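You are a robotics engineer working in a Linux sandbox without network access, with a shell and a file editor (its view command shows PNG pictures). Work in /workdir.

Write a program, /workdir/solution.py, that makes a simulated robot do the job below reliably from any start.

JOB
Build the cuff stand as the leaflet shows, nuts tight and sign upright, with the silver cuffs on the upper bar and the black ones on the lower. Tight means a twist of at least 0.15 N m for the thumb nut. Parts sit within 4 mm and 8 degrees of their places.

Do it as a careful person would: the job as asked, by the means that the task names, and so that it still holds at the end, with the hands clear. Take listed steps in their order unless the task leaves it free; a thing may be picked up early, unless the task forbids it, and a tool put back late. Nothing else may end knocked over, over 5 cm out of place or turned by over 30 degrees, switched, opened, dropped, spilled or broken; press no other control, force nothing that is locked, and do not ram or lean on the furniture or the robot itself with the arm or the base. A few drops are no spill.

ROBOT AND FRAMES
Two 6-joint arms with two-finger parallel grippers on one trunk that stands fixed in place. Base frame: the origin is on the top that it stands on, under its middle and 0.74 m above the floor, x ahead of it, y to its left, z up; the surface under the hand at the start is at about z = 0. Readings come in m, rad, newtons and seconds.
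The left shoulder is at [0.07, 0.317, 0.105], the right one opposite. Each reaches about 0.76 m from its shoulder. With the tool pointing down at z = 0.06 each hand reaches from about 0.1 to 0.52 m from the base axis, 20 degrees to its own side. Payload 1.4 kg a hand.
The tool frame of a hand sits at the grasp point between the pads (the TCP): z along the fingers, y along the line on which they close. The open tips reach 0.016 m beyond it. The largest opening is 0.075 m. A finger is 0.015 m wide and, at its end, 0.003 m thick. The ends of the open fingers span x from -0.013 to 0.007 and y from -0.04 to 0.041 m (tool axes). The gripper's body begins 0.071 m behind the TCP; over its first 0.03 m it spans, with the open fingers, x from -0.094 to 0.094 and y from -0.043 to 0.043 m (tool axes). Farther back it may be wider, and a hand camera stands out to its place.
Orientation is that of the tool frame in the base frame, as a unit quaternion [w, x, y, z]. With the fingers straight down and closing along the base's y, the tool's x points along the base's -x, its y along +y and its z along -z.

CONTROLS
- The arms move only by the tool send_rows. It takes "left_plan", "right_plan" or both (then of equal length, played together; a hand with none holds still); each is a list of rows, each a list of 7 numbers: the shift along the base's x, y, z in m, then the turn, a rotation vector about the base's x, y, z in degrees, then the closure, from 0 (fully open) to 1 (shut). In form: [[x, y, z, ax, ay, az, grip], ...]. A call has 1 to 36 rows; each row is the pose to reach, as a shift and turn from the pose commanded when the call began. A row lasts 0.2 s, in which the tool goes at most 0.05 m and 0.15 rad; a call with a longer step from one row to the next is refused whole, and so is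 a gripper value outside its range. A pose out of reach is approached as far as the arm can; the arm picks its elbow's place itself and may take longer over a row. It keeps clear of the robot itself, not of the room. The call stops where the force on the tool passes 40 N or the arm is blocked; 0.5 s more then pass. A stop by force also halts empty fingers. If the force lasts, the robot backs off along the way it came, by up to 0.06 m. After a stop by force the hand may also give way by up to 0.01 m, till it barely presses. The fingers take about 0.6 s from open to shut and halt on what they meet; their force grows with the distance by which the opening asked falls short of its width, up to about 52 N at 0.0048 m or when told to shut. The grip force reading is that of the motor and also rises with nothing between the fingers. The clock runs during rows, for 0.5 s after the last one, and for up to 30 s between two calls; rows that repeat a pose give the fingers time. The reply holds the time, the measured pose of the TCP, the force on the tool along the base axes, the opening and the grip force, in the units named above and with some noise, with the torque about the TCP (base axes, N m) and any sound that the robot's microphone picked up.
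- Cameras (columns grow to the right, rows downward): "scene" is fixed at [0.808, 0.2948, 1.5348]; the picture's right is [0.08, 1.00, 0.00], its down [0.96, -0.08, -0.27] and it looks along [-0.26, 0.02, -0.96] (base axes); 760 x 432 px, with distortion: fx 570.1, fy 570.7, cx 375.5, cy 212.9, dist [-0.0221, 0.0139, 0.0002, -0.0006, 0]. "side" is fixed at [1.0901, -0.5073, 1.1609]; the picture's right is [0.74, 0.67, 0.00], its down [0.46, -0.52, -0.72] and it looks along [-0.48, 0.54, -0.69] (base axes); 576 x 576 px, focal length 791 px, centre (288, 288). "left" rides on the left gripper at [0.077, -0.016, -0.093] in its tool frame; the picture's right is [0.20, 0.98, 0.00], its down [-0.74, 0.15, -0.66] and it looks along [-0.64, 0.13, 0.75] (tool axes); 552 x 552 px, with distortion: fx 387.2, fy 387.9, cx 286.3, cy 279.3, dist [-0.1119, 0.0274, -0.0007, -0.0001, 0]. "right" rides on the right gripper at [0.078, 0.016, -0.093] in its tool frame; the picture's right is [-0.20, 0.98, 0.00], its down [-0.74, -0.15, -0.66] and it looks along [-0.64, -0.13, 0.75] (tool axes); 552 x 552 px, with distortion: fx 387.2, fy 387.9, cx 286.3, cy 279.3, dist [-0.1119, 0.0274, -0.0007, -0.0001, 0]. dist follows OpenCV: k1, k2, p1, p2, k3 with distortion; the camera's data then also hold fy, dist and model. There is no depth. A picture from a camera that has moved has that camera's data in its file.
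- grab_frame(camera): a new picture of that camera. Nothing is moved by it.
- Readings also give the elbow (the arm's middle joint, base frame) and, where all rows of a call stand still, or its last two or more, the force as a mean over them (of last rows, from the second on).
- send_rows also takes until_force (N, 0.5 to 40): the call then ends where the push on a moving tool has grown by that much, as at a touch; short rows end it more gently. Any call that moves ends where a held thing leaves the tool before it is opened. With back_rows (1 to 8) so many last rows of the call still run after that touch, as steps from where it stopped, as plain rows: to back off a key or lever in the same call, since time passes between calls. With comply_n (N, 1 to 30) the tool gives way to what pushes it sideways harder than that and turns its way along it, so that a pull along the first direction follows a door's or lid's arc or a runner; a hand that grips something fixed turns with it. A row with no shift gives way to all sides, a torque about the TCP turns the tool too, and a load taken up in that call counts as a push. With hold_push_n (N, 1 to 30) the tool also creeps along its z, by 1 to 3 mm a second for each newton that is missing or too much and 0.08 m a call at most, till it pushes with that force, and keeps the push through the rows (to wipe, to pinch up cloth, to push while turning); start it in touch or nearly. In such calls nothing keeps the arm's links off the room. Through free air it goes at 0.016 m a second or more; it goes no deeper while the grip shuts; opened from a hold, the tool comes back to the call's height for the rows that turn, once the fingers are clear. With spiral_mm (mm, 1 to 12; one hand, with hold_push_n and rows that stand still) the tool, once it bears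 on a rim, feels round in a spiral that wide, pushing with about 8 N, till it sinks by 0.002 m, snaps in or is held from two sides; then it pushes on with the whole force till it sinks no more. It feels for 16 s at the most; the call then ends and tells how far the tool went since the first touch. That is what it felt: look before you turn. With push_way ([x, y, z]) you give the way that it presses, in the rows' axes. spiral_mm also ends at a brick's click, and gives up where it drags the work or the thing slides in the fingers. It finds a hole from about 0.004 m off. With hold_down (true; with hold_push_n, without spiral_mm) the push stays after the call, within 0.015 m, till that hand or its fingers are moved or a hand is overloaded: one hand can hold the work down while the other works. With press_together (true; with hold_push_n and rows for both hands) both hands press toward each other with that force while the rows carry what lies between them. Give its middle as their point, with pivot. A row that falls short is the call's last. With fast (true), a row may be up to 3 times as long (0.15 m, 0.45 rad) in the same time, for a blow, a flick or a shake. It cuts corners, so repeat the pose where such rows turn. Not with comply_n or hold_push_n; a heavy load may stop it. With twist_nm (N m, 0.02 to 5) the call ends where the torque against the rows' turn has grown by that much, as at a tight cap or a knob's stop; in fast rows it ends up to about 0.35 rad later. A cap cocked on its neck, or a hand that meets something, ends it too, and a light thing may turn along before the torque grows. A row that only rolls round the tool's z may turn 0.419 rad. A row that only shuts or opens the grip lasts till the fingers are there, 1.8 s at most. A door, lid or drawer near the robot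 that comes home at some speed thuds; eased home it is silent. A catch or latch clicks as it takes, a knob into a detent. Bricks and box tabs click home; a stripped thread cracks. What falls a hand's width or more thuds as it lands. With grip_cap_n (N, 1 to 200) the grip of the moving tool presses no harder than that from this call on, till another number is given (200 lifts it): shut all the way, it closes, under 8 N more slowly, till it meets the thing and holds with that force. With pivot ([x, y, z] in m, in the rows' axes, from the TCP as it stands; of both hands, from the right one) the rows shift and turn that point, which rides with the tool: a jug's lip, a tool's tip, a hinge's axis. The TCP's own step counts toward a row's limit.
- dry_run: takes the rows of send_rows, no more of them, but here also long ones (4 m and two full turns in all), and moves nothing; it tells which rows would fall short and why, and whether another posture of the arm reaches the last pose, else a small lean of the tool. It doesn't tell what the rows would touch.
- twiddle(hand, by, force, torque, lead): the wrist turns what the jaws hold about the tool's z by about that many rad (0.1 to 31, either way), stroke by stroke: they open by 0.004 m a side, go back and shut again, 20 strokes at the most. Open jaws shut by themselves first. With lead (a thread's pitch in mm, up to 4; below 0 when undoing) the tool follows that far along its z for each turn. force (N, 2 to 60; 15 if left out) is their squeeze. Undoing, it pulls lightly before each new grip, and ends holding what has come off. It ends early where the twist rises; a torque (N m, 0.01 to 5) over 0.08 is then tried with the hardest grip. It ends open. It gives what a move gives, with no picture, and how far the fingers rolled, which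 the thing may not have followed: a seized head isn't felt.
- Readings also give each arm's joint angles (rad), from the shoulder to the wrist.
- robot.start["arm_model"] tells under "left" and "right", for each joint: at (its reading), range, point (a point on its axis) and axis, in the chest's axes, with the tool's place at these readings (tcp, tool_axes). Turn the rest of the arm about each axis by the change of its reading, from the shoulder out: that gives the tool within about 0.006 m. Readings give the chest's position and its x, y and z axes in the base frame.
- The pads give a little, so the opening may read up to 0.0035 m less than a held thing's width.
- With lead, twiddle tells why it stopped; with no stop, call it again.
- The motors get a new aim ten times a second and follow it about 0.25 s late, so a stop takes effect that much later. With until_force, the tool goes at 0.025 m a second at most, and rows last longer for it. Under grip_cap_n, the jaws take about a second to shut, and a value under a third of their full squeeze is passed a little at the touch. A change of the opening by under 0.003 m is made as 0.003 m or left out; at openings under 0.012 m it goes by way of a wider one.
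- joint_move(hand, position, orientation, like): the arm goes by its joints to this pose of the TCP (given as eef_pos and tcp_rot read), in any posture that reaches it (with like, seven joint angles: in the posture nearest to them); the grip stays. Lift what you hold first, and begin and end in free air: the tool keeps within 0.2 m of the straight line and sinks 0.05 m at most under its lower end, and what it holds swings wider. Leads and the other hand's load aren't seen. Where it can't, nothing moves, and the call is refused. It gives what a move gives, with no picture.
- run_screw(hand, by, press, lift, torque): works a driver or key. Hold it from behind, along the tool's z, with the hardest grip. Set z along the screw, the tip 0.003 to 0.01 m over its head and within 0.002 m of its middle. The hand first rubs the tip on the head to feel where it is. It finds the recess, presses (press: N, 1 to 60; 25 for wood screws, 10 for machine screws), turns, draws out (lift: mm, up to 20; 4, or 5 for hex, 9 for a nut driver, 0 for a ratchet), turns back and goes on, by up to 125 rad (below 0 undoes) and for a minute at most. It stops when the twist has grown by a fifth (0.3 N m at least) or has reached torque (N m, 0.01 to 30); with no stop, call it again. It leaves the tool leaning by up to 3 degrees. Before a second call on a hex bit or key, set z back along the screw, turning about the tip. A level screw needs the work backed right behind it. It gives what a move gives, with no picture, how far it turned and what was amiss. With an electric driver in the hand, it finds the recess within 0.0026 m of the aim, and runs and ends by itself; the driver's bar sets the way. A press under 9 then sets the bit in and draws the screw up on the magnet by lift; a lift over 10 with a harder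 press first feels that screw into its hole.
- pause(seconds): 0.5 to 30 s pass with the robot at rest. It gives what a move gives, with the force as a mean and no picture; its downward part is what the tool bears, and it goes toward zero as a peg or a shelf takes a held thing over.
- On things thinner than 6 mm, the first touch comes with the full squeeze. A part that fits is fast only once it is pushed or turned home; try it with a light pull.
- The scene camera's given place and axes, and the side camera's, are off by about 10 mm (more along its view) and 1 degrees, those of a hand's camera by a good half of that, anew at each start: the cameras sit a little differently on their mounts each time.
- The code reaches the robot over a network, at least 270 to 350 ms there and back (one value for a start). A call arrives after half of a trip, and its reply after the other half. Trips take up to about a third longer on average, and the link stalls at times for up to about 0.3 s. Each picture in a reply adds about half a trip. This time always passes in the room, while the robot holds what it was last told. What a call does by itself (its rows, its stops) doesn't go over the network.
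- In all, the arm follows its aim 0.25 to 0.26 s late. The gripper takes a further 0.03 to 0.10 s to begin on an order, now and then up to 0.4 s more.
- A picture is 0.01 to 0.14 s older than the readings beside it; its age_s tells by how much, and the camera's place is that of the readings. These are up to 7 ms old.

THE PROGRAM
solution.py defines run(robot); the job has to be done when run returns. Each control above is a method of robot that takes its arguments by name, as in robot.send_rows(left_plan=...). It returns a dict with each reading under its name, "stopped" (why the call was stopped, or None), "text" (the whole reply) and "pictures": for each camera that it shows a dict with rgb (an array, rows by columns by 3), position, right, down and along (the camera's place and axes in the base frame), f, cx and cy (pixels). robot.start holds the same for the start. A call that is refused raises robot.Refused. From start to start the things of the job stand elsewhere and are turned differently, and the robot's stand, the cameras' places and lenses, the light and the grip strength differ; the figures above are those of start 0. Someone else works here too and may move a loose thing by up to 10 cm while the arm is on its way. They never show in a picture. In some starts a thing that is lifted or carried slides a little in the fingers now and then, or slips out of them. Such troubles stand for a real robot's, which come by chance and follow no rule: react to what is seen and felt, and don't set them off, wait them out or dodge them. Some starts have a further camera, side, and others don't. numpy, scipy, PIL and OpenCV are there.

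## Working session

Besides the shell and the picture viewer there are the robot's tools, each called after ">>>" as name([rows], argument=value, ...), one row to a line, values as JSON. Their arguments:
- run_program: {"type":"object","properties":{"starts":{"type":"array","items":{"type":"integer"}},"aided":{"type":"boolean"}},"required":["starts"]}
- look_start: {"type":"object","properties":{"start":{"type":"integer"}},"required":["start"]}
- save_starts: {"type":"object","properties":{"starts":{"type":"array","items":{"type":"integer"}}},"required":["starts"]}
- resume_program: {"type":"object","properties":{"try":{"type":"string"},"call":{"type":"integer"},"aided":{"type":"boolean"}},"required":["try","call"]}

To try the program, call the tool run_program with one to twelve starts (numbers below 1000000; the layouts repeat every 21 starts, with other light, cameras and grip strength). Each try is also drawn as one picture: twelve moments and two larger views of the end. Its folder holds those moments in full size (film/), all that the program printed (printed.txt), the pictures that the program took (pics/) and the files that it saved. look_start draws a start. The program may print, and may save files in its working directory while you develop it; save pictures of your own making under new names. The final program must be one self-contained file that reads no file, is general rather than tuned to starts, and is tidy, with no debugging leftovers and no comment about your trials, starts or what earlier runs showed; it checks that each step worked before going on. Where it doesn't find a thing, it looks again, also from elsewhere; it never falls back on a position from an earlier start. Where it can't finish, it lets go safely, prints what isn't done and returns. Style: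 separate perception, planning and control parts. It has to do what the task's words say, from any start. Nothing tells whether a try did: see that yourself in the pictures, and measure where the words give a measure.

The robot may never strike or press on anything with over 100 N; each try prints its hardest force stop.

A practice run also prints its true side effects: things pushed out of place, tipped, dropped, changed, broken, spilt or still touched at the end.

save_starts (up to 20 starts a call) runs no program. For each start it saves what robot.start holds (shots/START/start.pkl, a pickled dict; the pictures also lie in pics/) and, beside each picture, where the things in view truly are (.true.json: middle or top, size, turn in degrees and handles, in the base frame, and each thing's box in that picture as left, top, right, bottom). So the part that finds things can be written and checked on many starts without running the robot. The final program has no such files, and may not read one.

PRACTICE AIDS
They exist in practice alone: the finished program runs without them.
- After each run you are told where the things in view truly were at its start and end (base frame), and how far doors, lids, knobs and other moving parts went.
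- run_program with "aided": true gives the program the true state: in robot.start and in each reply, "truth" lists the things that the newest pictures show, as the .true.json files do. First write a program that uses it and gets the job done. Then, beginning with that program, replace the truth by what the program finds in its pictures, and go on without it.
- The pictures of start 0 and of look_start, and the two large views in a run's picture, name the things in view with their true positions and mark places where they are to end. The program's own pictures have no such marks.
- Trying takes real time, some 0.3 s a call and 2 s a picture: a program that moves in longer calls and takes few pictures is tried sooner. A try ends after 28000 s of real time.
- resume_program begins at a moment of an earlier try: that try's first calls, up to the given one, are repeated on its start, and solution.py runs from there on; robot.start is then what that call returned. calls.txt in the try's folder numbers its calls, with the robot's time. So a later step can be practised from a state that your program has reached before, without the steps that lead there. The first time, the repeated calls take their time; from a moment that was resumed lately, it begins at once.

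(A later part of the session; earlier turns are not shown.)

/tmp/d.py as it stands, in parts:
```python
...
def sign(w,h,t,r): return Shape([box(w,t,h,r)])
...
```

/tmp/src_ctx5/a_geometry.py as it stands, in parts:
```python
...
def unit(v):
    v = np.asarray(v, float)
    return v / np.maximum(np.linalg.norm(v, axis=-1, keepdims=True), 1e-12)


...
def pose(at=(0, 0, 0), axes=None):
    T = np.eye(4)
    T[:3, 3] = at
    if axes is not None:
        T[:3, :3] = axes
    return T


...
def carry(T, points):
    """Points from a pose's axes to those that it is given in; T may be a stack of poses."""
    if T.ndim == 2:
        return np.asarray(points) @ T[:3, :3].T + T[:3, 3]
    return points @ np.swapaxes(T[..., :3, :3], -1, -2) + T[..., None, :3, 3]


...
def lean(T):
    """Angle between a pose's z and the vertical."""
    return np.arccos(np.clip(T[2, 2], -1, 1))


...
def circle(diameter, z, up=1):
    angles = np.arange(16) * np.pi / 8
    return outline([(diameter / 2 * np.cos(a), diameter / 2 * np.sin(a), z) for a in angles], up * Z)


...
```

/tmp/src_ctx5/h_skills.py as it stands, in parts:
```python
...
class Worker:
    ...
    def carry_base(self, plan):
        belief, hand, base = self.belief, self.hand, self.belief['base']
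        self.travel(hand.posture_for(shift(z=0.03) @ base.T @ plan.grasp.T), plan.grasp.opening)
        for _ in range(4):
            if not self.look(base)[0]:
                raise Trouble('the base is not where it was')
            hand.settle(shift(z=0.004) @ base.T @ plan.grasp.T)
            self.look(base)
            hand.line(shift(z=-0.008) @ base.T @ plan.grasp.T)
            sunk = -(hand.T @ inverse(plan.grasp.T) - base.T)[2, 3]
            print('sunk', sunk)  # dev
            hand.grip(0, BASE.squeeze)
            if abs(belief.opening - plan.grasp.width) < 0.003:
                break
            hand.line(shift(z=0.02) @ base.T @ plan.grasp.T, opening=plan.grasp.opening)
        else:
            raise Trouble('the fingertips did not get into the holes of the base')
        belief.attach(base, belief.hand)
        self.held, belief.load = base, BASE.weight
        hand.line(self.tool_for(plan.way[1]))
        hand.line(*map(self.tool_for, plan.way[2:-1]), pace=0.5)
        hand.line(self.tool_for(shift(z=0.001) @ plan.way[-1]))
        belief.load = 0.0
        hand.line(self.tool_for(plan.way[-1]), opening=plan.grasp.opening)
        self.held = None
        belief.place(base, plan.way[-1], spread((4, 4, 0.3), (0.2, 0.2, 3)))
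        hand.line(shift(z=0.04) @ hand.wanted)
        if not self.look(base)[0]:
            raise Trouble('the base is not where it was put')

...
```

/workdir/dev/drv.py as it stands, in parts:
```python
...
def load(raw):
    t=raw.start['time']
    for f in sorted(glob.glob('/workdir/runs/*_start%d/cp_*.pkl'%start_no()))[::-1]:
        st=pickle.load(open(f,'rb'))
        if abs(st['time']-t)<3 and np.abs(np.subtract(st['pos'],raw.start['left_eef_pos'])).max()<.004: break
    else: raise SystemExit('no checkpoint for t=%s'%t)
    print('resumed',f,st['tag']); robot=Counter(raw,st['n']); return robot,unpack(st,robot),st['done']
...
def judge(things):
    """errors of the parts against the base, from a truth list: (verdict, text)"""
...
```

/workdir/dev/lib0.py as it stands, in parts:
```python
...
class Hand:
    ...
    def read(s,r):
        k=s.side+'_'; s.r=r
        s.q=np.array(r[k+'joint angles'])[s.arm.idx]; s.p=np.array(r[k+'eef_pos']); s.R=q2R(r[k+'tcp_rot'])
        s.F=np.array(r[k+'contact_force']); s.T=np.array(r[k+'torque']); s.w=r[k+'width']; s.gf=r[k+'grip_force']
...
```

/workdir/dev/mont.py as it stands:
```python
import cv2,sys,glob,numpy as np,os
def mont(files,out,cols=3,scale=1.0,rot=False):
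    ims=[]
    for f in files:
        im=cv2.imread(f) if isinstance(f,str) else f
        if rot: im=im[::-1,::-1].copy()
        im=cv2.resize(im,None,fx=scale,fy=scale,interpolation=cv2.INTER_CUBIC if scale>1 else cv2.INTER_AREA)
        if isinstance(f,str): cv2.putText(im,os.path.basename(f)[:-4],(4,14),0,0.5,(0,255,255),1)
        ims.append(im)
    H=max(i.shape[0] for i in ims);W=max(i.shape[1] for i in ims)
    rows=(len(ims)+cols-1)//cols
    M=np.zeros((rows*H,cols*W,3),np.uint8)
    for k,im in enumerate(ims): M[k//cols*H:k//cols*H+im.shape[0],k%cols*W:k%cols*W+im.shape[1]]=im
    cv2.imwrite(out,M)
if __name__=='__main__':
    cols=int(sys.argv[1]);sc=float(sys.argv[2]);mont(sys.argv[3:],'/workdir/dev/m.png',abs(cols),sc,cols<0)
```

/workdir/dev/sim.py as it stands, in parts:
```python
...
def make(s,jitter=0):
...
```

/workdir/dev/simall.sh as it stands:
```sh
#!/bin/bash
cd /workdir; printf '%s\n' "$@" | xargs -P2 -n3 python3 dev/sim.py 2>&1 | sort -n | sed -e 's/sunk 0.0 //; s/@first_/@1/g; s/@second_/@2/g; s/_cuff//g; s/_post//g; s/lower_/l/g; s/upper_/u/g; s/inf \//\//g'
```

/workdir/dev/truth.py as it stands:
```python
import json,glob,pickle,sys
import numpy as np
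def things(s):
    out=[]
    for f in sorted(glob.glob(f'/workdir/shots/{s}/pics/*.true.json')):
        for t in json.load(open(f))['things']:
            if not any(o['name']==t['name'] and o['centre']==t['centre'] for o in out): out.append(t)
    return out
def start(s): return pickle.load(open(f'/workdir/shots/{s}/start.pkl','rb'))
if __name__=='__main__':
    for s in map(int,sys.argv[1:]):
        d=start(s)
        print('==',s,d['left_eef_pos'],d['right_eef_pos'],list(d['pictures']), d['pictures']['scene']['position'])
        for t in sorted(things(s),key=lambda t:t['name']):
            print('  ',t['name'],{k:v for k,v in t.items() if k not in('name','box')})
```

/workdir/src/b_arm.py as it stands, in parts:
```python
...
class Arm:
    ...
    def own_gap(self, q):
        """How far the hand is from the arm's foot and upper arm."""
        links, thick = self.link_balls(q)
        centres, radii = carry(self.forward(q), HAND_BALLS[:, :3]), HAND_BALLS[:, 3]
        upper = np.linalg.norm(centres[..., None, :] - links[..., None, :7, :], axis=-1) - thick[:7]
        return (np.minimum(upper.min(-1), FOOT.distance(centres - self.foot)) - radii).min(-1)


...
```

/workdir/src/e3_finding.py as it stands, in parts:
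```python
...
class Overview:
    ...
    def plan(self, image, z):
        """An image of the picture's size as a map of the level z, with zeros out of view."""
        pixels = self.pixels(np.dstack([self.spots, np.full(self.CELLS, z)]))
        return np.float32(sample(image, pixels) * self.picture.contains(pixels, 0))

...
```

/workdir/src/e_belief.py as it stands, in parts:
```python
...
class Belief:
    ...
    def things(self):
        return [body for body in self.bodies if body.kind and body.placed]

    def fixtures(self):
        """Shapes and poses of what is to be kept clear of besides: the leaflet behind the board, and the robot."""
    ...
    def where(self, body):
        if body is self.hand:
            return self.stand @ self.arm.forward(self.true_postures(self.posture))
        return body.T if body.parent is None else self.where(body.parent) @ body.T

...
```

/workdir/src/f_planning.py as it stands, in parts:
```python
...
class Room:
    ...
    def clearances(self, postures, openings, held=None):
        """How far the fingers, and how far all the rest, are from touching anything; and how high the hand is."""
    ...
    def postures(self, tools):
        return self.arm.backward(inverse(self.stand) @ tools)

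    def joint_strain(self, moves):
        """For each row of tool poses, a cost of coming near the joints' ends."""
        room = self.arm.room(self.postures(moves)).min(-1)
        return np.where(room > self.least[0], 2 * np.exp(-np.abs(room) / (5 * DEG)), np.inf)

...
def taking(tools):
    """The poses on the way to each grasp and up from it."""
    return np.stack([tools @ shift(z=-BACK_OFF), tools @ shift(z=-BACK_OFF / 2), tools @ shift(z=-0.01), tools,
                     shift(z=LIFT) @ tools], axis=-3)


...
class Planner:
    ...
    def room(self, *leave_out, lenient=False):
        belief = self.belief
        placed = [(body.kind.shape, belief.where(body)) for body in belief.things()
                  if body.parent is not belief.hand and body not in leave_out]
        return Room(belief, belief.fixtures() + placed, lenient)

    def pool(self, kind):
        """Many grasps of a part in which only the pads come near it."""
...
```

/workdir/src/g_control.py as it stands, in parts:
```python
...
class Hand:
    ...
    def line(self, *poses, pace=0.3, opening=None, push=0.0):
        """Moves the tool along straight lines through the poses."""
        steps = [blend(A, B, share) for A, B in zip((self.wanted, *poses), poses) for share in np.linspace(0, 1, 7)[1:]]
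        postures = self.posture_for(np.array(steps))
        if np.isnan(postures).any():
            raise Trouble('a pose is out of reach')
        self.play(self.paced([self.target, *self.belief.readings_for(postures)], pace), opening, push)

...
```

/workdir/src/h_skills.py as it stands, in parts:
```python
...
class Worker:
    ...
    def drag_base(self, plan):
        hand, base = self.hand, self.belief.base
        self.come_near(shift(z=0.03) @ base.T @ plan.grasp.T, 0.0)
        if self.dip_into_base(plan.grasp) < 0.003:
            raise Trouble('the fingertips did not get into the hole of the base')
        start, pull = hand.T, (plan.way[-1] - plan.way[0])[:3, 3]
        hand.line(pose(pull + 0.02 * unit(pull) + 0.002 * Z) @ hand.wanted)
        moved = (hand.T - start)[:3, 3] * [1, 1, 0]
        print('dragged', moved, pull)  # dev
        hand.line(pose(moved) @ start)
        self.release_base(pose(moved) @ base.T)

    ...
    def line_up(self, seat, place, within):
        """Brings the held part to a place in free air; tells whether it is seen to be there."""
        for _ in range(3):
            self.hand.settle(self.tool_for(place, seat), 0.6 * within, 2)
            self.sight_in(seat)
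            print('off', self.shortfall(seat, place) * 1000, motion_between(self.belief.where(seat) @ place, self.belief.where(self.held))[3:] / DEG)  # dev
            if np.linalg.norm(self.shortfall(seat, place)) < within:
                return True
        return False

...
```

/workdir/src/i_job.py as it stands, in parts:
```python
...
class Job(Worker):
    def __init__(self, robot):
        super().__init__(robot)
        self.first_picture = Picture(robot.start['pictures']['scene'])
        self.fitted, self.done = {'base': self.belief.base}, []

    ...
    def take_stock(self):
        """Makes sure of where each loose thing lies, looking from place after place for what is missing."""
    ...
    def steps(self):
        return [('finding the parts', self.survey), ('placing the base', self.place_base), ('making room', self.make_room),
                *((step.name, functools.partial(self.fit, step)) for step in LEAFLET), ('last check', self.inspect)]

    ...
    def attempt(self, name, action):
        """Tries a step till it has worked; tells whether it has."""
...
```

```bash
cd /workdir
for s in 0 5 6 14; do echo "--- $s"; grep -E "^(SURVEY|==|a_geometry|   MOVED|sunk|dragged|aside|fitted|entered|home)" runs/034_start$s/log.txt | cut -c1-420; done
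```

```text
--- 0
==== STEP finding the parts
SURVEY board [-2 -1  0] 2 | sign [-2 -2  0] 1 | base [-2 -2  0] 1 | bar [-5 -2  0] 1 | bar [-7 -1  2] 2 | tall [ 1 -1  0] 0 | short [ 0 -3  0] 0 | black [-7 -4  0] 2 | black [-6 -4  0] 2 | silver [-2 -4  0] 0 | silver [ 0 -1  0] 1 | holder [-2 -2  0] 1 | nut [-3 -4  2] 7 | nut [-2 -2  0] 5
== CHECKPOINT finding the parts call 24 t 77.3 cpu 33
==== STEP placing the base
sunk 0.005811814019904632
dragged [ 0.03 -0.    0.  ] [0.06 0.   0.  ]
sunk 0.006768254187006079
dragged [ 0.03 -0.    0.  ] [0.06 0.   0.  ]
sunk 0.0051253955769764645
== CHECKPOINT placing the base call 65 t 186.7 cpu 78
==== STEP making room
== CHECKPOINT making room call 66 t 189.1 cpu 79
==== STEP sign
entered 0.0 0.0 [-0.23 -0.22 -0.48]
home [ 0.58 -0.02 -0.35]
fitted [ 0.27 -0.01  0.04 -0.21  0.05 -0.07]
== CHECKPOINT sign call 89 t 234.7 cpu 86
--- 5
==== STEP finding the parts
SURVEY board [-3  7  0] 1 | sign [-6  4  0] 1 | base [-6  3  0] 1 | bar [-3  2  0] 1 | bar [-2  4  0] 1 | tall [-7  3  0] 1 | short [-7  2  0] 1 | black [-5  5  0] 1 | black [-1  6  0] 2 | silver [-8  4  0] 0 | silver [-5  5 -1] 4 | holder [-6  4  0] 1 | nut [-10   6   0] 3 | nut [-6  3  0] 0
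== CHECKPOINT finding the parts call 25 t 74.6 cpu 35
==== STEP placing the base
sunk 0.0058187100214118145
dragged [0.04 0.   0.  ] [0.06 0.   0.  ]
sunk 0.006659703077733406
dragged [0.01 0.01 0.  ] [0.04 0.02 0.  ]
sunk 0.006931088663943423
dragged [0.03 0.   0.  ] [0.04 0.   0.  ]
a_geometry.Trouble: there is no way to turn the base
sunk 0.005048632782656125
== CHECKPOINT placing the base call 75 t 186.0 cpu 73
==== STEP making room
== CHECKPOINT making room call 76 t 189.6 cpu 75
==== STEP sign
entered 0.0 0.0 [ 0.42 -0.15  1.05]
home [-0.71 -0.09  0.17]
fitted [ 0.01  1.57 -0.01 -5.51  0.   -0.06]
== CHECKPOINT sign call 99 t 227.1 cpu 82
--- 6
==== STEP finding the parts
SURVEY board [-9  0  0] 1 | sign [-9 -1  0] 0 | base [-9 -2  0] 0 | bar [-9 -2  0] 0 | bar [-10  -3   2] 85 | tall [-9 -1  0] 0 | short [-8 -2  0] 0 | black [-10  -3   0] 1 | black [-11   0   0] 1 | silver [-8 -1  0] 1 | silver [-9 -1  0] 1 | holder [-9 -1  0] 0 | nut [-11  -2   0] 4 | nut [-10  -2   0] 4
== CHECKPOINT finding the parts call 22 t 69.6 cpu 35
==== STEP placing the base
   MOVED? black cuff 0.5 0.23 [-15.46  25.08]
sunk 0.0064266585763013764
== CHECKPOINT placing the base call 37 t 113.9 cpu 50
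==== STEP making room
aside bar inf inf
aside black cuff inf 2.0314367697586704
a_geometry.Trouble: the arm was stopped (stopped in row 20 (left hand): the held thing left the tool; the commanded pose is now the measured one)
aside bar inf inf
== CHECKPOINT making room call 56 t 166.2 cpu 72
==== STEP sign
entered 0.0 0.0 [0.37 0.01 0.66]
home [-0.99  0.27 -0.12]
fitted [-0.27  0.41  0.05  0.33 -0.01 -0.02]
== CHECKPOINT sign call 79 t 208.3 cpu 78
--- 14
==== STEP finding the parts
SURVEY board [-3  3  0] 0 | sign [-4 -1  0] 0 | base [-4  2  0] 0 | bar [-3  0  1] 3 | bar [-4  1  0] 0 | tall [-4  0  0] 0 | short [-4  0  0] 0 | black [-4  0  0] 0 | black [-4  2  0] 1 | silver [-3 -1  0] 0 | silver [-6 -2  0] 0 | holder [-4 -1  0] 0 | nut [-5  1  0] 2 | nut [-7  0  0] 3
== CHECKPOINT finding the parts call 22 t 67.6 cpu 34
==== STEP placing the base
sunk 0.0067951515630521805
== CHECKPOINT placing the base call 39 t 116.0 cpu 52
==== STEP making room
== CHECKPOINT making room call 40 t 118.0 cpu 53
==== STEP sign
entered 0.0 0.0 [2.38 0.98 4.25]
entered 0.0 -1.4 [-0.66 -0.07  4.44]
entered 0.0 1.4 [1.38 1.15 4.47]
entered 1.0499999999999998 0.0 [-1.02  0.58  0.48]
home [1.31 0.44 0.48]
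fitted [-0.05  0.41 -0.    0.43 -0.03  0.28]
== CHECKPOINT sign call 85 t 191.3 cpu 64
```

```bash
cd /workdir && awk '/STEP making room/,/CHECKPOINT making room/' runs/034_start6/log.txt | grep -v "^  File\|^    [a-z]" | cut -c1-230 | head -70
```

```text
==== STEP making room
     > 12 rows t 117.2 trail [-0.1  0.4  2.2] [ 0.1 -0.  -0.5  0.7  0.5  0.1] F [-0.4, -0.7, 1.9] T [0.03, 0.04, 0.04] w 0.069 0.1
    PIC 39
      see fingers None share 0.85 n 150 off [ 0. -0. -0. -0. -0. -0.] 
      see base True share 0.99 n 70 off [-0.9 -0.8 -0.3 -0.1 -0.   0.1] sd [1.  1.1 0.5 0.2 0.2 0.3]
      see (stance 0) None share 0.85 n 107 off [ 6.5 -8.4  3.8 -2.4 -0.5 -3.9] 
      see (stance 1) None share 0.86 n 107 off [10.  -4.2  3.8 -2.4 -1.2 25.5] 
      see (stance 2) None share 0.75 n 107 off [  8.4 -10.    5.2   0.3  -9.3  -7.4] 
      see (stance 3) None share 0.28 n 167 off [ 2.7  5.4  1.4  0.6 -1.4 -6.1] 
      see (stance 4) None share 0.69 n 91 off [  2.  -12.2   5.2  -0.4  -9.3 -35.2] 
      see (stance 5) None share 0.29 n 177 off [ 1.4 -5.9  1.2 -2.3  1.3  9.5] 
      see black cuff True share 0.85 n 108 off [  7.6 -12.7   1.3  -0.2   0.   -5.3] sd [ 4.6  4.3  0.6  0.3  0.3 12. ]
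aside bar inf inf
aside black cuff inf 2.0314367697586704
     > 4 rows t 133.7 trail [-1.  -0.2  1.3] [ 0.2 -0.5  0.4 -0.2  0.4  0.5] F [-7.6, 0.8, -3.4] T [0.02, -0.08, 0.1] w 0.0649 0.0
    PIC 42
      see fingers None share 0.90 n 150 off [ 0.1 -0.  -0.1 -0.  -0.   0. ] 
      see black cuff True share 0.85 n 146 off [ 2.3 -4.   0.8 -0.2 -0.1 -2. ] sd [1.5 2.  0.8 0.3 0.3 1.9]
     > 4 rows t 137.9 trail [-1.2  1.5  1.1] [-0.  -0.  -0.3  0.8  0.4  0.3] F [-3.3, 1.8, -0.5] T [0.03, 0.05, 0.05] w 0.0649 0.0
     > 2 rows t 139.3 trail [1.5 0.  1. ] [-0.1  0.1 -0.3  0.  -0.1 -0.1] F [-6.1, 1.6, -2.4] T [-0.02, -0.06, 0.11] w 0.0649 0.0
     > 4 rows t 140.9 trail [ 0.7 -0.8  1.2] [ 0.   0.1 -0.4  0.2 -0.2 -0.3] F [-0.5, 0.7, 1.4] T [0.04, 0.04, -0.02] w 0.0649 0.2
     > 2 rows t 143.2 trail [ 1.5 -1.  -0.5] [ 0.   0.3 -0.3 -0.1 -0.2 -0.3] F [-0.8, 0.4, -0.2] T [-0.05, -0.02, 0.01] w 0.0445 25.6
     > 5 rows t 145.1 trail [ 1.2 -0.8 -3.2] [ 0.   0.1  0.7 -1.1 -0.2 -0.3] F [0.4, 0.1, -2.1] T [-0.04, -0.07, -0.01] w 0.0445 25.7
    PIC 48
      see black cuff True share 0.80 n 105 off [ 0.2 -4.  -0.1 -0.4 -0.4 -0.4] sd [0.8 1.6 0.9 0.6 1.  1. ]
     > 20 rows t 151.4 trail [-0.4 -0.4  1.7] [ 0.1 -0.3 -0.   0.2  0.2 -0.2] F [-1.7, -1.7, -0.9] T [-0.01, 0.02, 0.0] w 0.0306 0.1 stopped in row 20 (left hand): the held thing left the tool; the commanded pose is now the measur
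making room: the arm was stopped (stopped in row 20 (left hand): the held thing left the tool; the commanded pose is now the measured one)
Traceback (most recent call last):
a_geometry.Trouble: the arm was stopped (stopped in row 20 (left hand): the held thing left the tool; the commanded pose is now the measured one)
     > 1 rows t 152.4 trail [0.2 0.2 0.6] [-0.  -0.  -0.1  0.  -0.1 -0.1] F [0.0, -0.1, -0.6] T [-0.03, 0.05, 0.01] w 0.0054 0.1
     > 15 rows t 156.3 trail [ 1.9  0.4 -1.5] [-0.1  0.4 -0.2 -0.2  0.2  0.2] F [3.3, -0.9, 1.6] T [0.04, -0.03, 0.05] w 0.0 16.5
    PIC 52
      see base True share 0.98 n 134 off [-1.9  0.9 -0.5  0.2  0.3 -0.2] sd [1.1 1.1 0.5 0.2 0.2 0.2]
      find black cuff 0.58 [0.36 0.51] 0
     > 10 rows t 160.9 trail [ 1.   1.1 -0.1] [-0.2  0.4 -0.5  0.1 -0.3  0.1] F [5.2, 1.3, 1.3] T [-0.04, -0.03, 0.06] w 0.0 15.9
    PIC 55
      see base True share 0.85 n 147 off [-1.8 -0.  -0.5 -0.1  0.3 -0. ] sd [1.5 1.1 0.9 0.2 0.2 0.2]
      see (stance 0) None share 0.41 n 128 off [-11.5  -1.1  -1.9   0.1  -6.    1.2] 
      see (stance 1) None share 0.36 n 130 off [-10.9  -7.8  -2.1   0.1  -4.4  23.9] 
      see (stance 2) None share 0.43 n 124 off [-10.5   4.9  -1.9   0.   -6.5 -27. ] 
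      see (stance 3) None share 0.79 n 125 off [ -6.3 -15.2  -3.8   2.2   2.2 -28.6] 
      see (stance 4) None share 0.80 n 125 off [-9.8 13.  -3.6 -3.1 -3.6 30.4] 
      see (stance 5) None share 0.79 n 125 off [-2.1 16.2 -3.7 -2.6 -2.7  0.9] 
      see black cuff True share 0.73 n 123 off [-1.6 17.1 -0.5  0.  -0.   2.1] sd [ 4.4  4.7  0.7  0.3  0.3 12. ]
aside bar inf inf
     > 1 rows t 166.2 trail [ 0.8  0.9 -0.2] [-0.2  0.3 -0.4  0.1 -0.3  0.2] F [2.6, 0.3, 0.0] T [-0.04, -0.05, 0.0] w 0.0 16.0
== CHECKPOINT making room call 56 t 166.2 cpu 72
```

View /workdir/runs/034_start6/film.png

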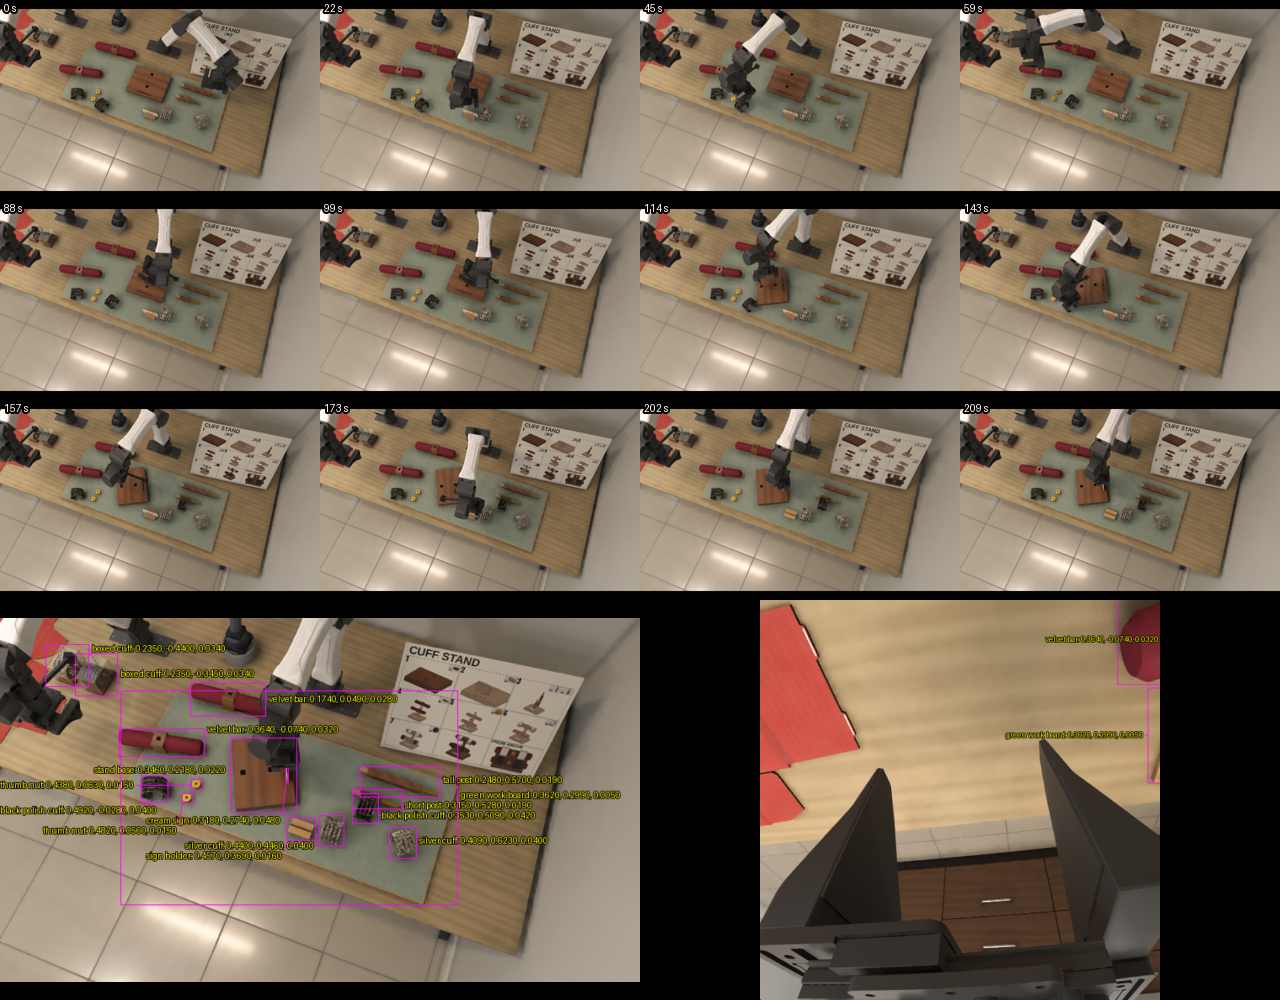

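```bash
cd /workdir
python3 - <<'EOF'
import re
p='src/h_skills.py'; s=open(p).read()
old=s[s.index("        start, pull = hand.T, (plan.way[-1]"):s.index("        print('dragged'")]
new='''        start, pull, moved = hand.T, (plan.way[-1] - plan.way[0])[:3, 3], 0
        for lead in (0.02 * unit(pull) + 0.002 * Z, 0):
            hand.line(pose(pull - moved + lead) @ hand.wanted)
            moved = (hand.T - start)[:3, 3] * [1, 1, 0]
'''
s=s.replace(old,new); open(p,'w').write(s)
p='src/i_job.py'; s=open(p).read()
s=s.replace("        for _ in range(3):\n            self.take_stock()\n            if planner.handy","        for _ in range(4):\n            self.take_stock()\n            if planner.handy")
s=s.replace("self.fitted, self.done = {'base': self.belief.base}, []","self.fitted = {'base': self.belief.base}")
open(p,'w').write(s)
EOF
time bash dev/simall.sh 2 3 4 6 7 8 10 11 12 14 15 17 18 19 20 | cut -c1-400
```

```text
2 OK | r 0.29 brg -7 rel 48 905s cpu 57s | carry 5.7 @sign 0.4 @short /2.6 0.9 @tall /2.9 1.1 @lbar 1.1 @ubar 5.8 /2.7 2.3 @lnut 0.8 @unut 1.1 @1silver 1.9 @2silver 1.0 @1black /1.5 0.8 @2black /1.6 0.9 
3 OK | r 0.25 brg 20 rel -41 875s cpu 41s | carry 9.9 @sign 0.4 @short /2.7 1.1 @tall /2.8 1.2 @lbar 1.3 @ubar 4.1 /2.9 2.7 @lnut 0.8 @unut 2.0 @1silver 0.9 @2silver 1.3 @1black 1.0 @2black 1.9 
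4 OK | r 0.26 brg 35 rel 31 857s cpu 35s | carry 10.0 @sign 0.3 @short /3.2 1.8 @tall /2.8 1.2 @lbar 1.2 @ubar 3.4 @lnut 1.0 @unut /2.8 1.3 @1silver 0.9 @2silver 1.3 @1black 0.8 @2black 1.1 
6 OK | r 0.28 brg -12 rel -47 869s cpu 40s | carry 6.3 @sign 0.4 @short 6.9 /2.4 1.5 @tall /2.7 1.2 @lbar 1.1 @ubar 4.2 /3.0 2.4 @lnut 1.0 @unut 1.3 @1silver 0.9 @2silver 3.0 @1black 1.3 @2black 1.6 
7 OK | r 0.27 brg 11 rel 46 859s cpu 33s | carry 9.8 aside nut inf 3.2 @sign 0.3 @short /2.6 1.5 @tall /2.8 1.2 @lbar 1.1 @ubar 3.9 @lnut 0.9 @unut 1.0 @1silver 0.7 @2silver 1.5 @1black 0.7 @2black 1.8 
8 OK | r 0.25 brg 20 rel -41 840s cpu 33s | carry 10.5 @sign 0.4 @short /2.3 1.0 @tall /3.2 1.4 @lbar 1.3 @ubar 2.9 @lnut 0.9 @unut 1.3 @1silver 1.4 @2silver 2.8 @1black 1.5 @2black 1.0 
10 OK | r 0.27 brg 1 rel 56 844s cpu 27s | carry 11.6 @sign 0.3 @short /2.9 1.5 @tall 5.2 /2.3 1.2 @lbar 1.0 @ubar 3.4 @lnut 1.1 @unut 1.8 @1silver 1.2 @2silver 0.9 @1black 0.7 @2black 0.9 
11 OK | r 0.28 brg 29 rel 60 887s cpu 40s | @sign 0.4 @short /3.0 1.5 @tall /8.0 7.8 /7.5 @lbar 1.0 @ubar 6.0 /3.3 2.6 @lnut 0.9 @unut 1.3 @1silver 1.6 @2silver /3.1 2.1 @1black 0.7 @2black /1.6 0.9 
12 OK | r 0.27 brg 2 rel 60 903s cpu 55s | carry 7.8 @sign 0.4 @short /3.6 2.2 @tall /2.9 1.3 @lbar 1.0 @ubar 2.9 @lnut 1.0 @unut 1.7 @1silver 1.0 @2silver 2.7 @1black 2.4 @2black /1.9 1.2 1.2 ['there is no free way for the arm']
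14 OK | r 0.31 brg 14 rel 50 921s cpu 52s | carry 7.0 @sign 0.7 @short /2.6 1.1 @tall /4.3 2.0 @lbar 1.1 @ubar 3.6 @lnut 0.9 @unut 1.3 @1silver /1.7 0.9 @2silver /2.5 1.0 @1black 0.7 @2black /5.1 1.5 
15 FAIL | r 0.29 brg 18 rel 35 224s cpu 32s | carry 9.0 aside bar inf inf aside nut inf 2.3 aside nut inf inf @sign 0.4 @short /2.8 1.2 @tall /2.4 1.2 @lbar 1.4 @ubar /inf /inf /inf /inf /inf /inf ['there is no way to take the upper bar', 'there is no way to take the upper bar', 'there is no way to take the upper bar', 'there is no way to take the upper bar', 'there is no way to take the upper bar
17 OK | r 0.27 brg 0 rel 56 866s cpu 35s | carry 7.0 @sign 0.4 @short /4.9 1.9 @tall /2.7 1.2 @lbar 1.0 @ubar 3.0 @lnut 1.1 @unut /4.2 1.2 @1silver 0.9 @2silver 0.9 @1black 1.3 @2black 1.9 
18 OK | r 0.30 brg 4 rel 52 893s cpu 47s | carry 8.1 @sign 0.4 @short /3.1 1.6 @tall /2.6 1.1 @lbar 1.0 @ubar 2.9 @lnut 0.8 @unut /4.3 1.2 @1silver 2.1 @2silver 1.0 @1black 0.7 @2black /1.8 0.8 
19 OK | r 0.30 brg 2 rel 51 827s cpu 24s | carry 8.1 @sign 0.4 @short /3.4 2.2 @tall /2.8 1.4 @lbar 1.1 @ubar 3.8 @lnut 1.2 @unut 1.7 @1silver 0.8 @2silver 0.7 @1black 1.0 @2black 2.4 
20 OK | r 0.27 brg 26 rel -39 865s cpu 53s | carry 7.3 @sign 0.4 @short /2.8 1.1 @tall /3.4 2.4 @lbar 0.8 @ubar 3.0 @lnut 0.8 0.8 @unut 1.0 @1silver 1.4 @2silver /1.8 0.8 @1black 0.9 @2black 2.1 ['there is no free way for the arm']
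real	5m53.148s
user	9m55.691s
sys	0m5.340s
```

```bash
cd /workdir && cat > dev/top.py <<'EOF'
"""dev only: top view of a belief"""
from aid import *
def top(b,title='',sc=520):
    im=np.full((int(.72*sc),int(1.1*sc),3),255,np.uint8); px=lambda P:np.int32(np.c_[(P[:,1]+.2)*sc,(P[:,0]+.0)*sc])
    col=dict(board=(200,230,200),base=(60,90,140),bar=(40,40,170),nut=(0,190,230),sign=(255,0,255))
    for sh,T in b.fixtures():
        for s in sh.solids: cv2.polylines(im,[cv2.convexHull(px(carry(T,s.corners)))],True,(150,150,150),1)
    for x in sorted(b.things(),key=lambda x:b.where(x)[2,3]):
        c=col.get(x.name,(30,30,30) if 'black' in x.name else (160,160,160) if 'silver' in x.name else (80,130,190))
        for s in x.kind.shape.solids: cv2.fillConvexPoly(im,cv2.convexHull(px(carry(b.where(x),s.corners))),c)
    cv2.circle(im,px(b.arm.foot[None])[0],4,(255,0,0),-1); cv2.putText(im,title,(4,14),0,.5,(0,0,0),1); return im
EOF
cat > dev/t19.py <<'EOF'
from sim import *
from top import top
from mont import mont
ims=[]
for s in map(int,sys.argv[1:]):
    job=make(s); ims.append(top(job.belief,str(s))); import i_job; i_job.TRIES=1
    with contextlib.redirect_stdout(io.StringIO()):
        for name,f in job.steps()[:-1]:
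            if not job.attempt(name,f): break
    ims.append(top(job.belief,name))
mont(ims,'/workdir/dev/m.png',2)
EOF
time python3 dev/t19.py 1 9 15
```

```text
real	1m40.150s
user	1m38.914s
sys	0m1.209s
```

View /workdir/dev/m.png

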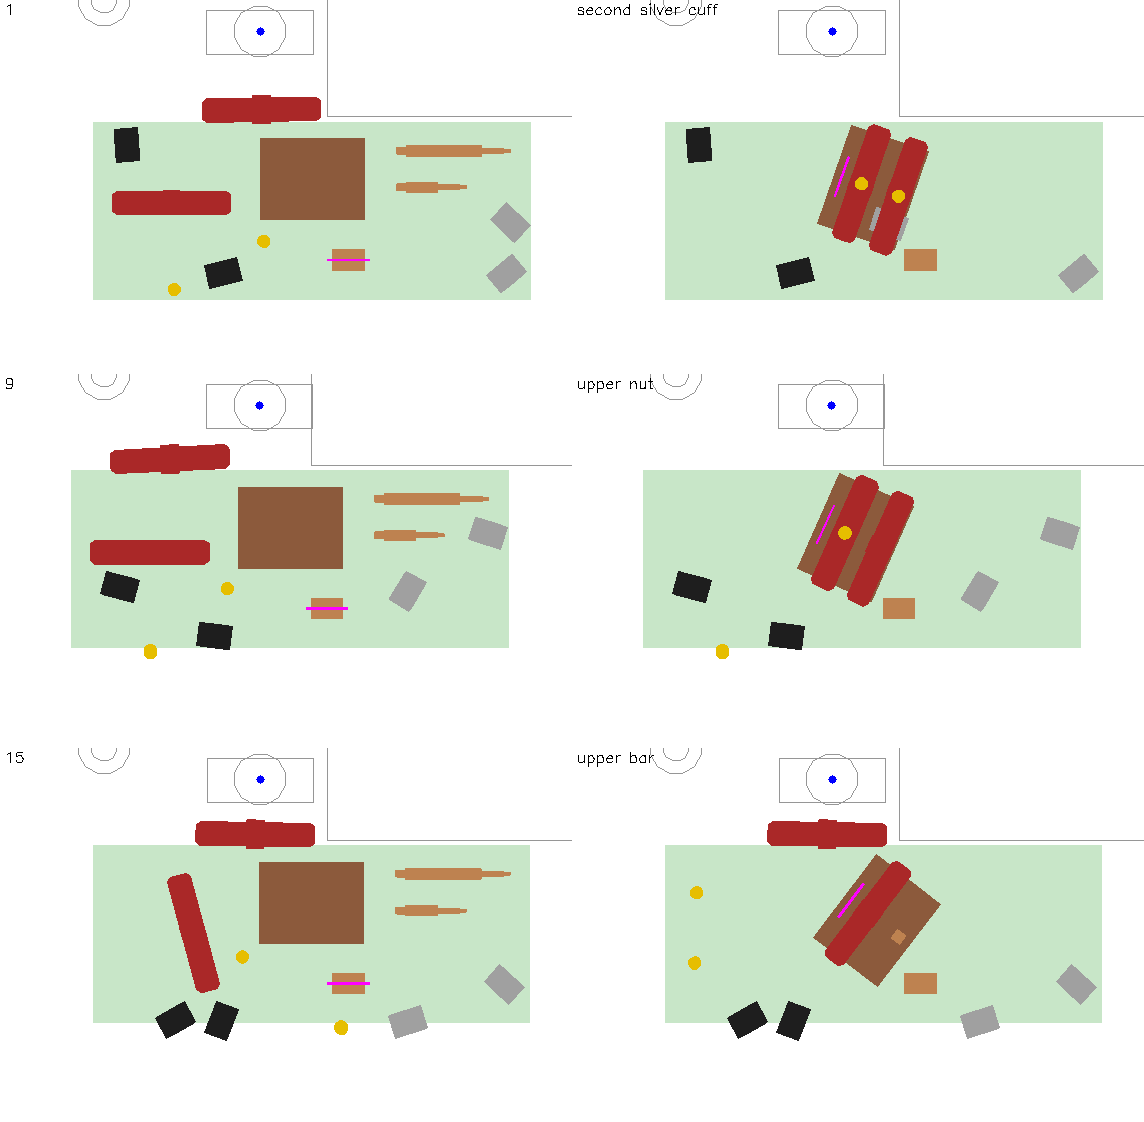

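```bash
cd /workdir && cat > dev/t20.py <<'EOF'
from sim import *
for s,kind,key in ((1,SILVER_CUFF,lambda T:-T[0,3]),(9,NUT,lambda T:-T[0,3]),(15,BAR,lambda T:T[0,3]),(1,BAR,lambda T:T[0,3]),(15,NUT,lambda T:-T[0,3])):
    job=make(s); b=job.belief; p=job.planner; x=min((x for x in b.things() if x.kind is kind),key=lambda x:key(x.T)); pool=p.pool(kind); room=p.room(x)
    mv=taking(x.T@pool.T); js=room.joint_strain(mv); ok=np.isfinite(js)
    per=[np.isfinite(room.joint_strain(mv[:,k:k+1])).sum() for k in range(5)]
    print(s,x.name,x.T[:3,3].round(3),'tilt',round(lean(x.T)/DEG),'pool',len(js),'joint ok',ok.sum(),per)
    if ok.any():
        q=room.postures(mv[ok]); f,r,_=(g.reshape(-1,5).min(1) for g in room.clearances(q.reshape(-1,6),np.repeat(pool.opening[ok],5))); own=b.arm.own_gap(q).min(1)
        print('   fingers ok',(f>.0007).sum(),'rest ok',(r>.004).sum(),'own ok',(own>.007).sum(),'both',((f>.0007)&(r>.004)).sum(),'best',f.max().round(4),r.max().round(4),own.max().round(4))
        k=np.argsort(-np.minimum(f*4,r))[:3]; print('   ',[(np.round(q[i,3]/DEG),round(f[i]*1000,1),round(r[i]*1000,1),round(js[ok][i],1)) for i in k])
print(b.arm.limits/DEG)
EOF
python3 dev/t20.py; python3 - <<'EOF'
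import sys; sys.path[:0]=['/workdir/dev']
from truth import things
for s in range(21):
    print(s,[(t['name'].split()[-1],t['centre'],t['tilt'],t['foot_top_z']) for t in things(s) if t['name']=='thumb nut' and t['tilt']>3])
EOF
```

```text
1 silver cuff [0.53 0.77 0.04] tilt 0 pool 2987 joint ok 22 [np.int64(50), np.int64(43), np.int64(36), np.int64(32), np.int64(22)]
   fingers ok 13 rest ok 4 own ok 22 both 4 best 0.0094 0.0097 0.2253
    [(array([-40.,  59.,  51.,  17., 105., -21.]), np.float64(3.5), np.float64(8.7), np.float64(0.0)), (array([-41.,  55.,  58.,  13., 102., -19.]), np.float64(5.2), np.float64(7.1), np.float64(0.0)), (array([-42.,  57.,  53.,  16.,  98., -16.]), np.float64(8.0), np.float64(5.9), np.float64(0.0))]
9 nut [0.53 0.09 0.01] tilt 40 pool 1979 joint ok 0 [np.int64(0), np.int64(0), np.int64(0), np.int64(0), np.int64(0)]
15 bar [0.17 0.29 0.03] tilt 13 pool 1481 joint ok 274 [np.int64(285), np.int64(288), np.int64(291), np.int64(289), np.int64(297)]
   fingers ok 196 rest ok 0 own ok 0 both 0 best 0.0159 0.0032 0.0062
    [(array([ 52.,   6., 133.,  71.,  98., -41.]), np.float64(2.7), np.float64(3.2), np.float64(0.5)), (array([ 37., -14., 140.,  66.,  87., -55.]), np.float64(5.3), np.float64(2.8), np.float64(0.2)), (array([ 60.,  11., 133.,  70., 106., -26.]), np.float64(8.1), np.float64(2.6), np.float64(0.5))]
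1 bar [0.21 0.3  0.03] tilt 12 pool 1481 joint ok 508 [np.int64(512), np.int64(538), np.int64(555), np.int64(563), np.int64(567)]
   fingers ok 421 rest ok 259 own ok 363 both 258 best 0.0246 0.04 0.0436
    [(array([ 46.,  -0., 138.,  61., 112., -39.]), np.float64(9.2), np.float64(34.9), np.float64(0.1)), (array([ 47.,   2., 138.,  61., 113., -36.]), np.float64(9.1), np.float64(32.2), np.float64(0.1)), (array([ 41.,  -0., 135.,  63., 106., -46.]), np.float64(7.8), np.float64(36.8), np.float64(0.1))]
15 nut [0.54 0.46 0.01] tilt 26 pool 1979 joint ok 1 [np.int64(2), np.int64(2), np.int64(3), np.int64(2), np.int64(1)]
   fingers ok 1 rest ok 1 own ok 1 both 1 best 0.0024 0.04 0.1616
    [(array([-11.,  55.,  48.,  65., 115.,  22.]), np.float64(2.4), np.float64(40.0), np.float64(0.2))]
[[-148.  173.]
 [ -88.  118.]
 [   2.  175.]
 [ -88.   88.]
 [   2.  178.]
 [-118.  118.]]
0 []
1 []
2 []
3 []
4 []
5 []
6 []
7 [('nut', [0.484, 0.301, 0.011], 28, [0.0, 0.022])]
8 []
9 [('nut', [0.534, 0.089, 0.012], 40, [-0.003, 0.027])]
10 []
11 []
12 []
13 []
14 []
15 [('nut', [0.538, 0.456, 0.011], 26, [-0.002, 0.023])]
16 []
17 []
18 []
19 []
20 []
```

```bash
cd /workdir && grep -l "left the tool" runs/*/log.txt runs/*/printed.txt 2>/dev/null; grep -B12 "left the tool" runs/032_start7/log.txt | head -30 | cut -c1-260; python3 - <<'EOF'
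import pickle
for t in pickle.load(open('/workdir/runs/034_start6/end.pkl','rb')):
    if 'black' in t['name']: print(t)
EOF
sed -n 47,52p runs/034_start6/calls.txt | cut -c1-200; python3 dev/ov.py 34_6 3 0.8 42 48 55
```

```text
runs/034_start6/log.txt
runs/025_start13/printed.txt
runs/032_start7/printed.txt
{'name': 'black polish cuff', 'centre': [0.353, 0.509, 0.042], 'size': [0.045, 0.065, 0.062], 'yaw': -89.0, 'tilt': 105, 'foot_top_z': [0.002, 0.081]}
{'name': 'black polish cuff', 'centre': [0.492, -0.028, 0.04], 'size': [0.045, 0.065, 0.062], 'yaw': -156.0, 'tilt': 0, 'foot_top_z': [0.009, 0.071]}
47 145.1 s send_rows
48 145.4 s grab_frame
49 151.4 s send_rows
50 152.4 s send_rows
51 156.3 s send_rows
52 156.7 s grab_framegrep: runs/032_start7/log.txt: No such file or directory
```

View /workdir/dev/m.png

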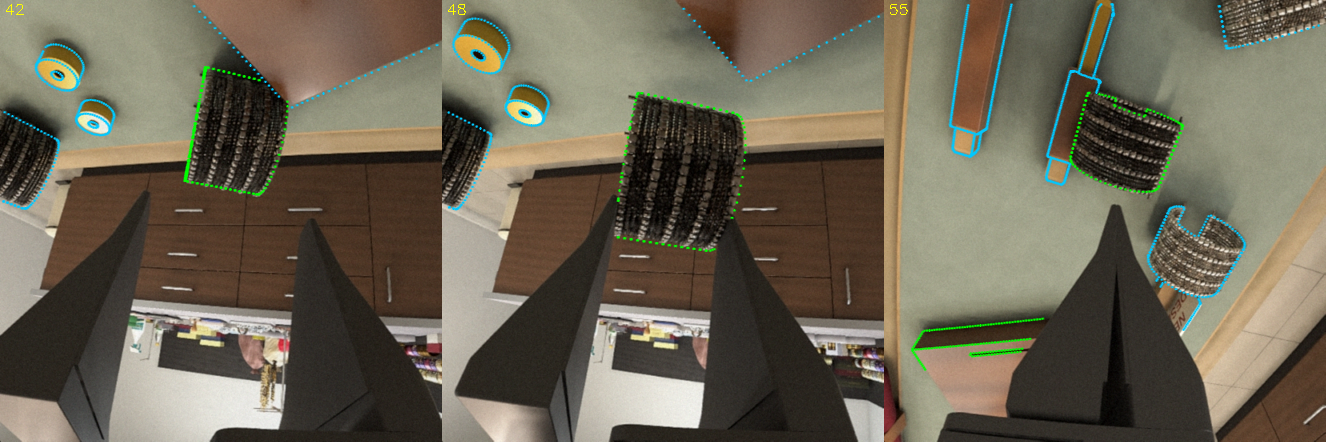

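```bash
cd /workdir && for r in 032_start7 025_start13; do echo "--- $r"; grep -v "see base\|see fingers\|PIC" runs/$r/printed.txt | grep -B7 -m1 "left the tool" | cut -c1-235; done; grep -h "off\|see .*cuff" runs/032_start{4,10}/printed.txt | grep -c . ; grep -h " w 0.04[0-9]* 2[0-9]" runs/0{31,32}_start*/printed.txt | wc -l;  grep -h " w 0.06[0-9]* 2[0-9]" runs/0{31,32}_start*/printed.txt | wc -l
```

```text
--- 032_start7
     > 5 rows t 391.2 trail [-1.  -1.7 -0.5] [ 0.3 -0.6  0.7 -0.4  0.2  0.2] F [-0.9, -3.8, -3.8] T [0.05, 0.02, 0.07] w 0.0566 0.0
      see upper bar True share 0.77 n 254 off [-5.5 -0.7  0.4  0.3 -1.3 -0.3] sd [3.6 1.7 1.6 2.  2.3 2.3]
fitted [-1.03 -0.2   0.46  0.19  0.02 -0.93]
     > 1 rows t 393.6 trail [-1.  -1.7 -0.4] [ 0.3 -0.6  0.6 -0.4  0.2  0.2] F [-0.6, -2.5, -2.5] T [0.03, 0.01, -0.01] w 0.0566 0.1
== CHECKPOINT upper bar call 204 t 393.6
==== STEP lower nut
direct 0.9465399270103888
     > 19 rows t 398.2 trail [  46.8 -165.3  199.1] [ 27.4 -33.   -5.9  -1.5   2.4  46.2] F [0.9, 0.2, 0.0] T [-0.07, -0.01, 0.0] w 0.0437 0.1 stopped in row 4 (left hand): the held thing left the tool; the commanded pose is now the me
--- 025_start13
STROKE 3 [341.96 372.35 148.01] [-1.39 -0.42 29.73] [('stand', 0.022, -23.0), ('short', 0.084, 65.0), ('velve', 0.118, 153.0), ('thumb', 0.147, -147.0)]
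     > 18 rows t 756.2 trail [ 0.4 -0.2 -0.5] [-0.2 -0.4  0.5 -0.7 -0.4 -0.5] F [-5.1, 1.1, -4.0] T [-0.04, -0.06, -0.03] w 0.0338 0.0
     > 2 rows t 758.2 trail [0.8 0.3 0. ] [-0.  -0.4  0.5 -0.7  0.   0. ] F [4.4, 0.2, 2.8] T [-0.07, 0.08, -0.01] w 0.023 17.9
     > 5 rows t 760.6 trail [1.9 2.3 0.1] [-0.1 -0.1  0.2 -0.6  0.6  0.7] F [3.0, -0.8, 2.9] T [0.03, 0.02, 0.11] w 0.0221 18.2
   lag [-0.55  0.69 -0.89] [('stand', 0.022, -23.0), ('short', 0.084, 65.0), ('velve', 0.118, 152.0), ('thumb', 0.147, -147.0)]
     > 5 rows t 762.6 trail [3.9 3.1 1.5] [ 0.  -0.3  0.4 -1.4  1.   0.7] F [4.3, -0.5, 1.6] T [0.06, -0.04, 0.08] w 0.0197 5.7
   lag [-0.95  1.41 -0.99] [('stand', 0.022, -23.0), ('short', 0.084, 67.0), ('velve', 0.118, 155.0), ('thumb', 0.147, -145.0)]
     > 5 rows t 764.2 trail [7.2 3.8 3.7] [ 0.7  0.  -0.1 -1.7  3.   5.1] F [2.2, 0.5, 1.0] T [-0.04, -0.04, -0.02] w 0.0007 0.3 stopped in row 4 (left hand): the held thing left the tool; the commanded pose is now the measured one
497
0
111
```

```bash
cd /workdir
awk '/STEP finding/,/SURVEY/' runs/034_start6/log.txt | grep -B5 "see bar" | cut -c1-150; python3 dev/ov.py 34_6 3 0.8 $(awk '/STEP finding/,/SURVEY/' runs/034_start6/log.txt | awk '/PIC/{n=$2} /see bar/{print n}' | uniq)
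```

```text
      see fingers None share 0.95 n 150 off [-0. -0. -0. -0.  0. -0.] 
      see (stance 0) None share 0.92 n 284 off [ 6.1  3.  -0.8 -0.3  0.2  0.8] 
      see (stance 1) None share 0.66 n 268 off [ 6.   2.8  1.3  8.9 -0.3  0.7] 
      see (stance 2) None share 0.64 n 288 off [ 5.7  1.6 -2.6 -0.7  0.6  0.5] 
      see (stance 3) None share 0.86 n 285 off [ 5.9 -0.9 -2.9  0.2  0.8 -0.2] 
      see bar True share 0.91 n 284 off [ 6.3  3.1 -0.5  0.   0.1  0.8] sd [5.3 5.3 1.7 0.5 0.4 3.1]
--
      see (stance 0) None share 0.71 n 381 off [ 1.   4.3 -2.  -3.8  1.4  0.2] 
      see (stance 1) None share 0.67 n 390 off [ 1.2  4.4  1.4 -1.1  1.1  1.1] 
      see (stance 2) None share 0.67 n 390 off [ 1.2  2.1 -4.1 -0.8  1.3 -0.9] 
      see (stance 3) None share 0.74 n 357 off [ 1.1 -1.9 -4.3 -4.   0.2 -1.5] 
      see (tight) None share 0.60 n 385 off [ 0.9 -0.6 -4.4 -0.1  0.3 -0.2] 
      see bar True share 0.74 n 354 off [ 1.1 -1.9 -4.3 -4.8  0.2 -1.4] sd [4.9 1.  5.2 0.4 3.1 0.3]
```

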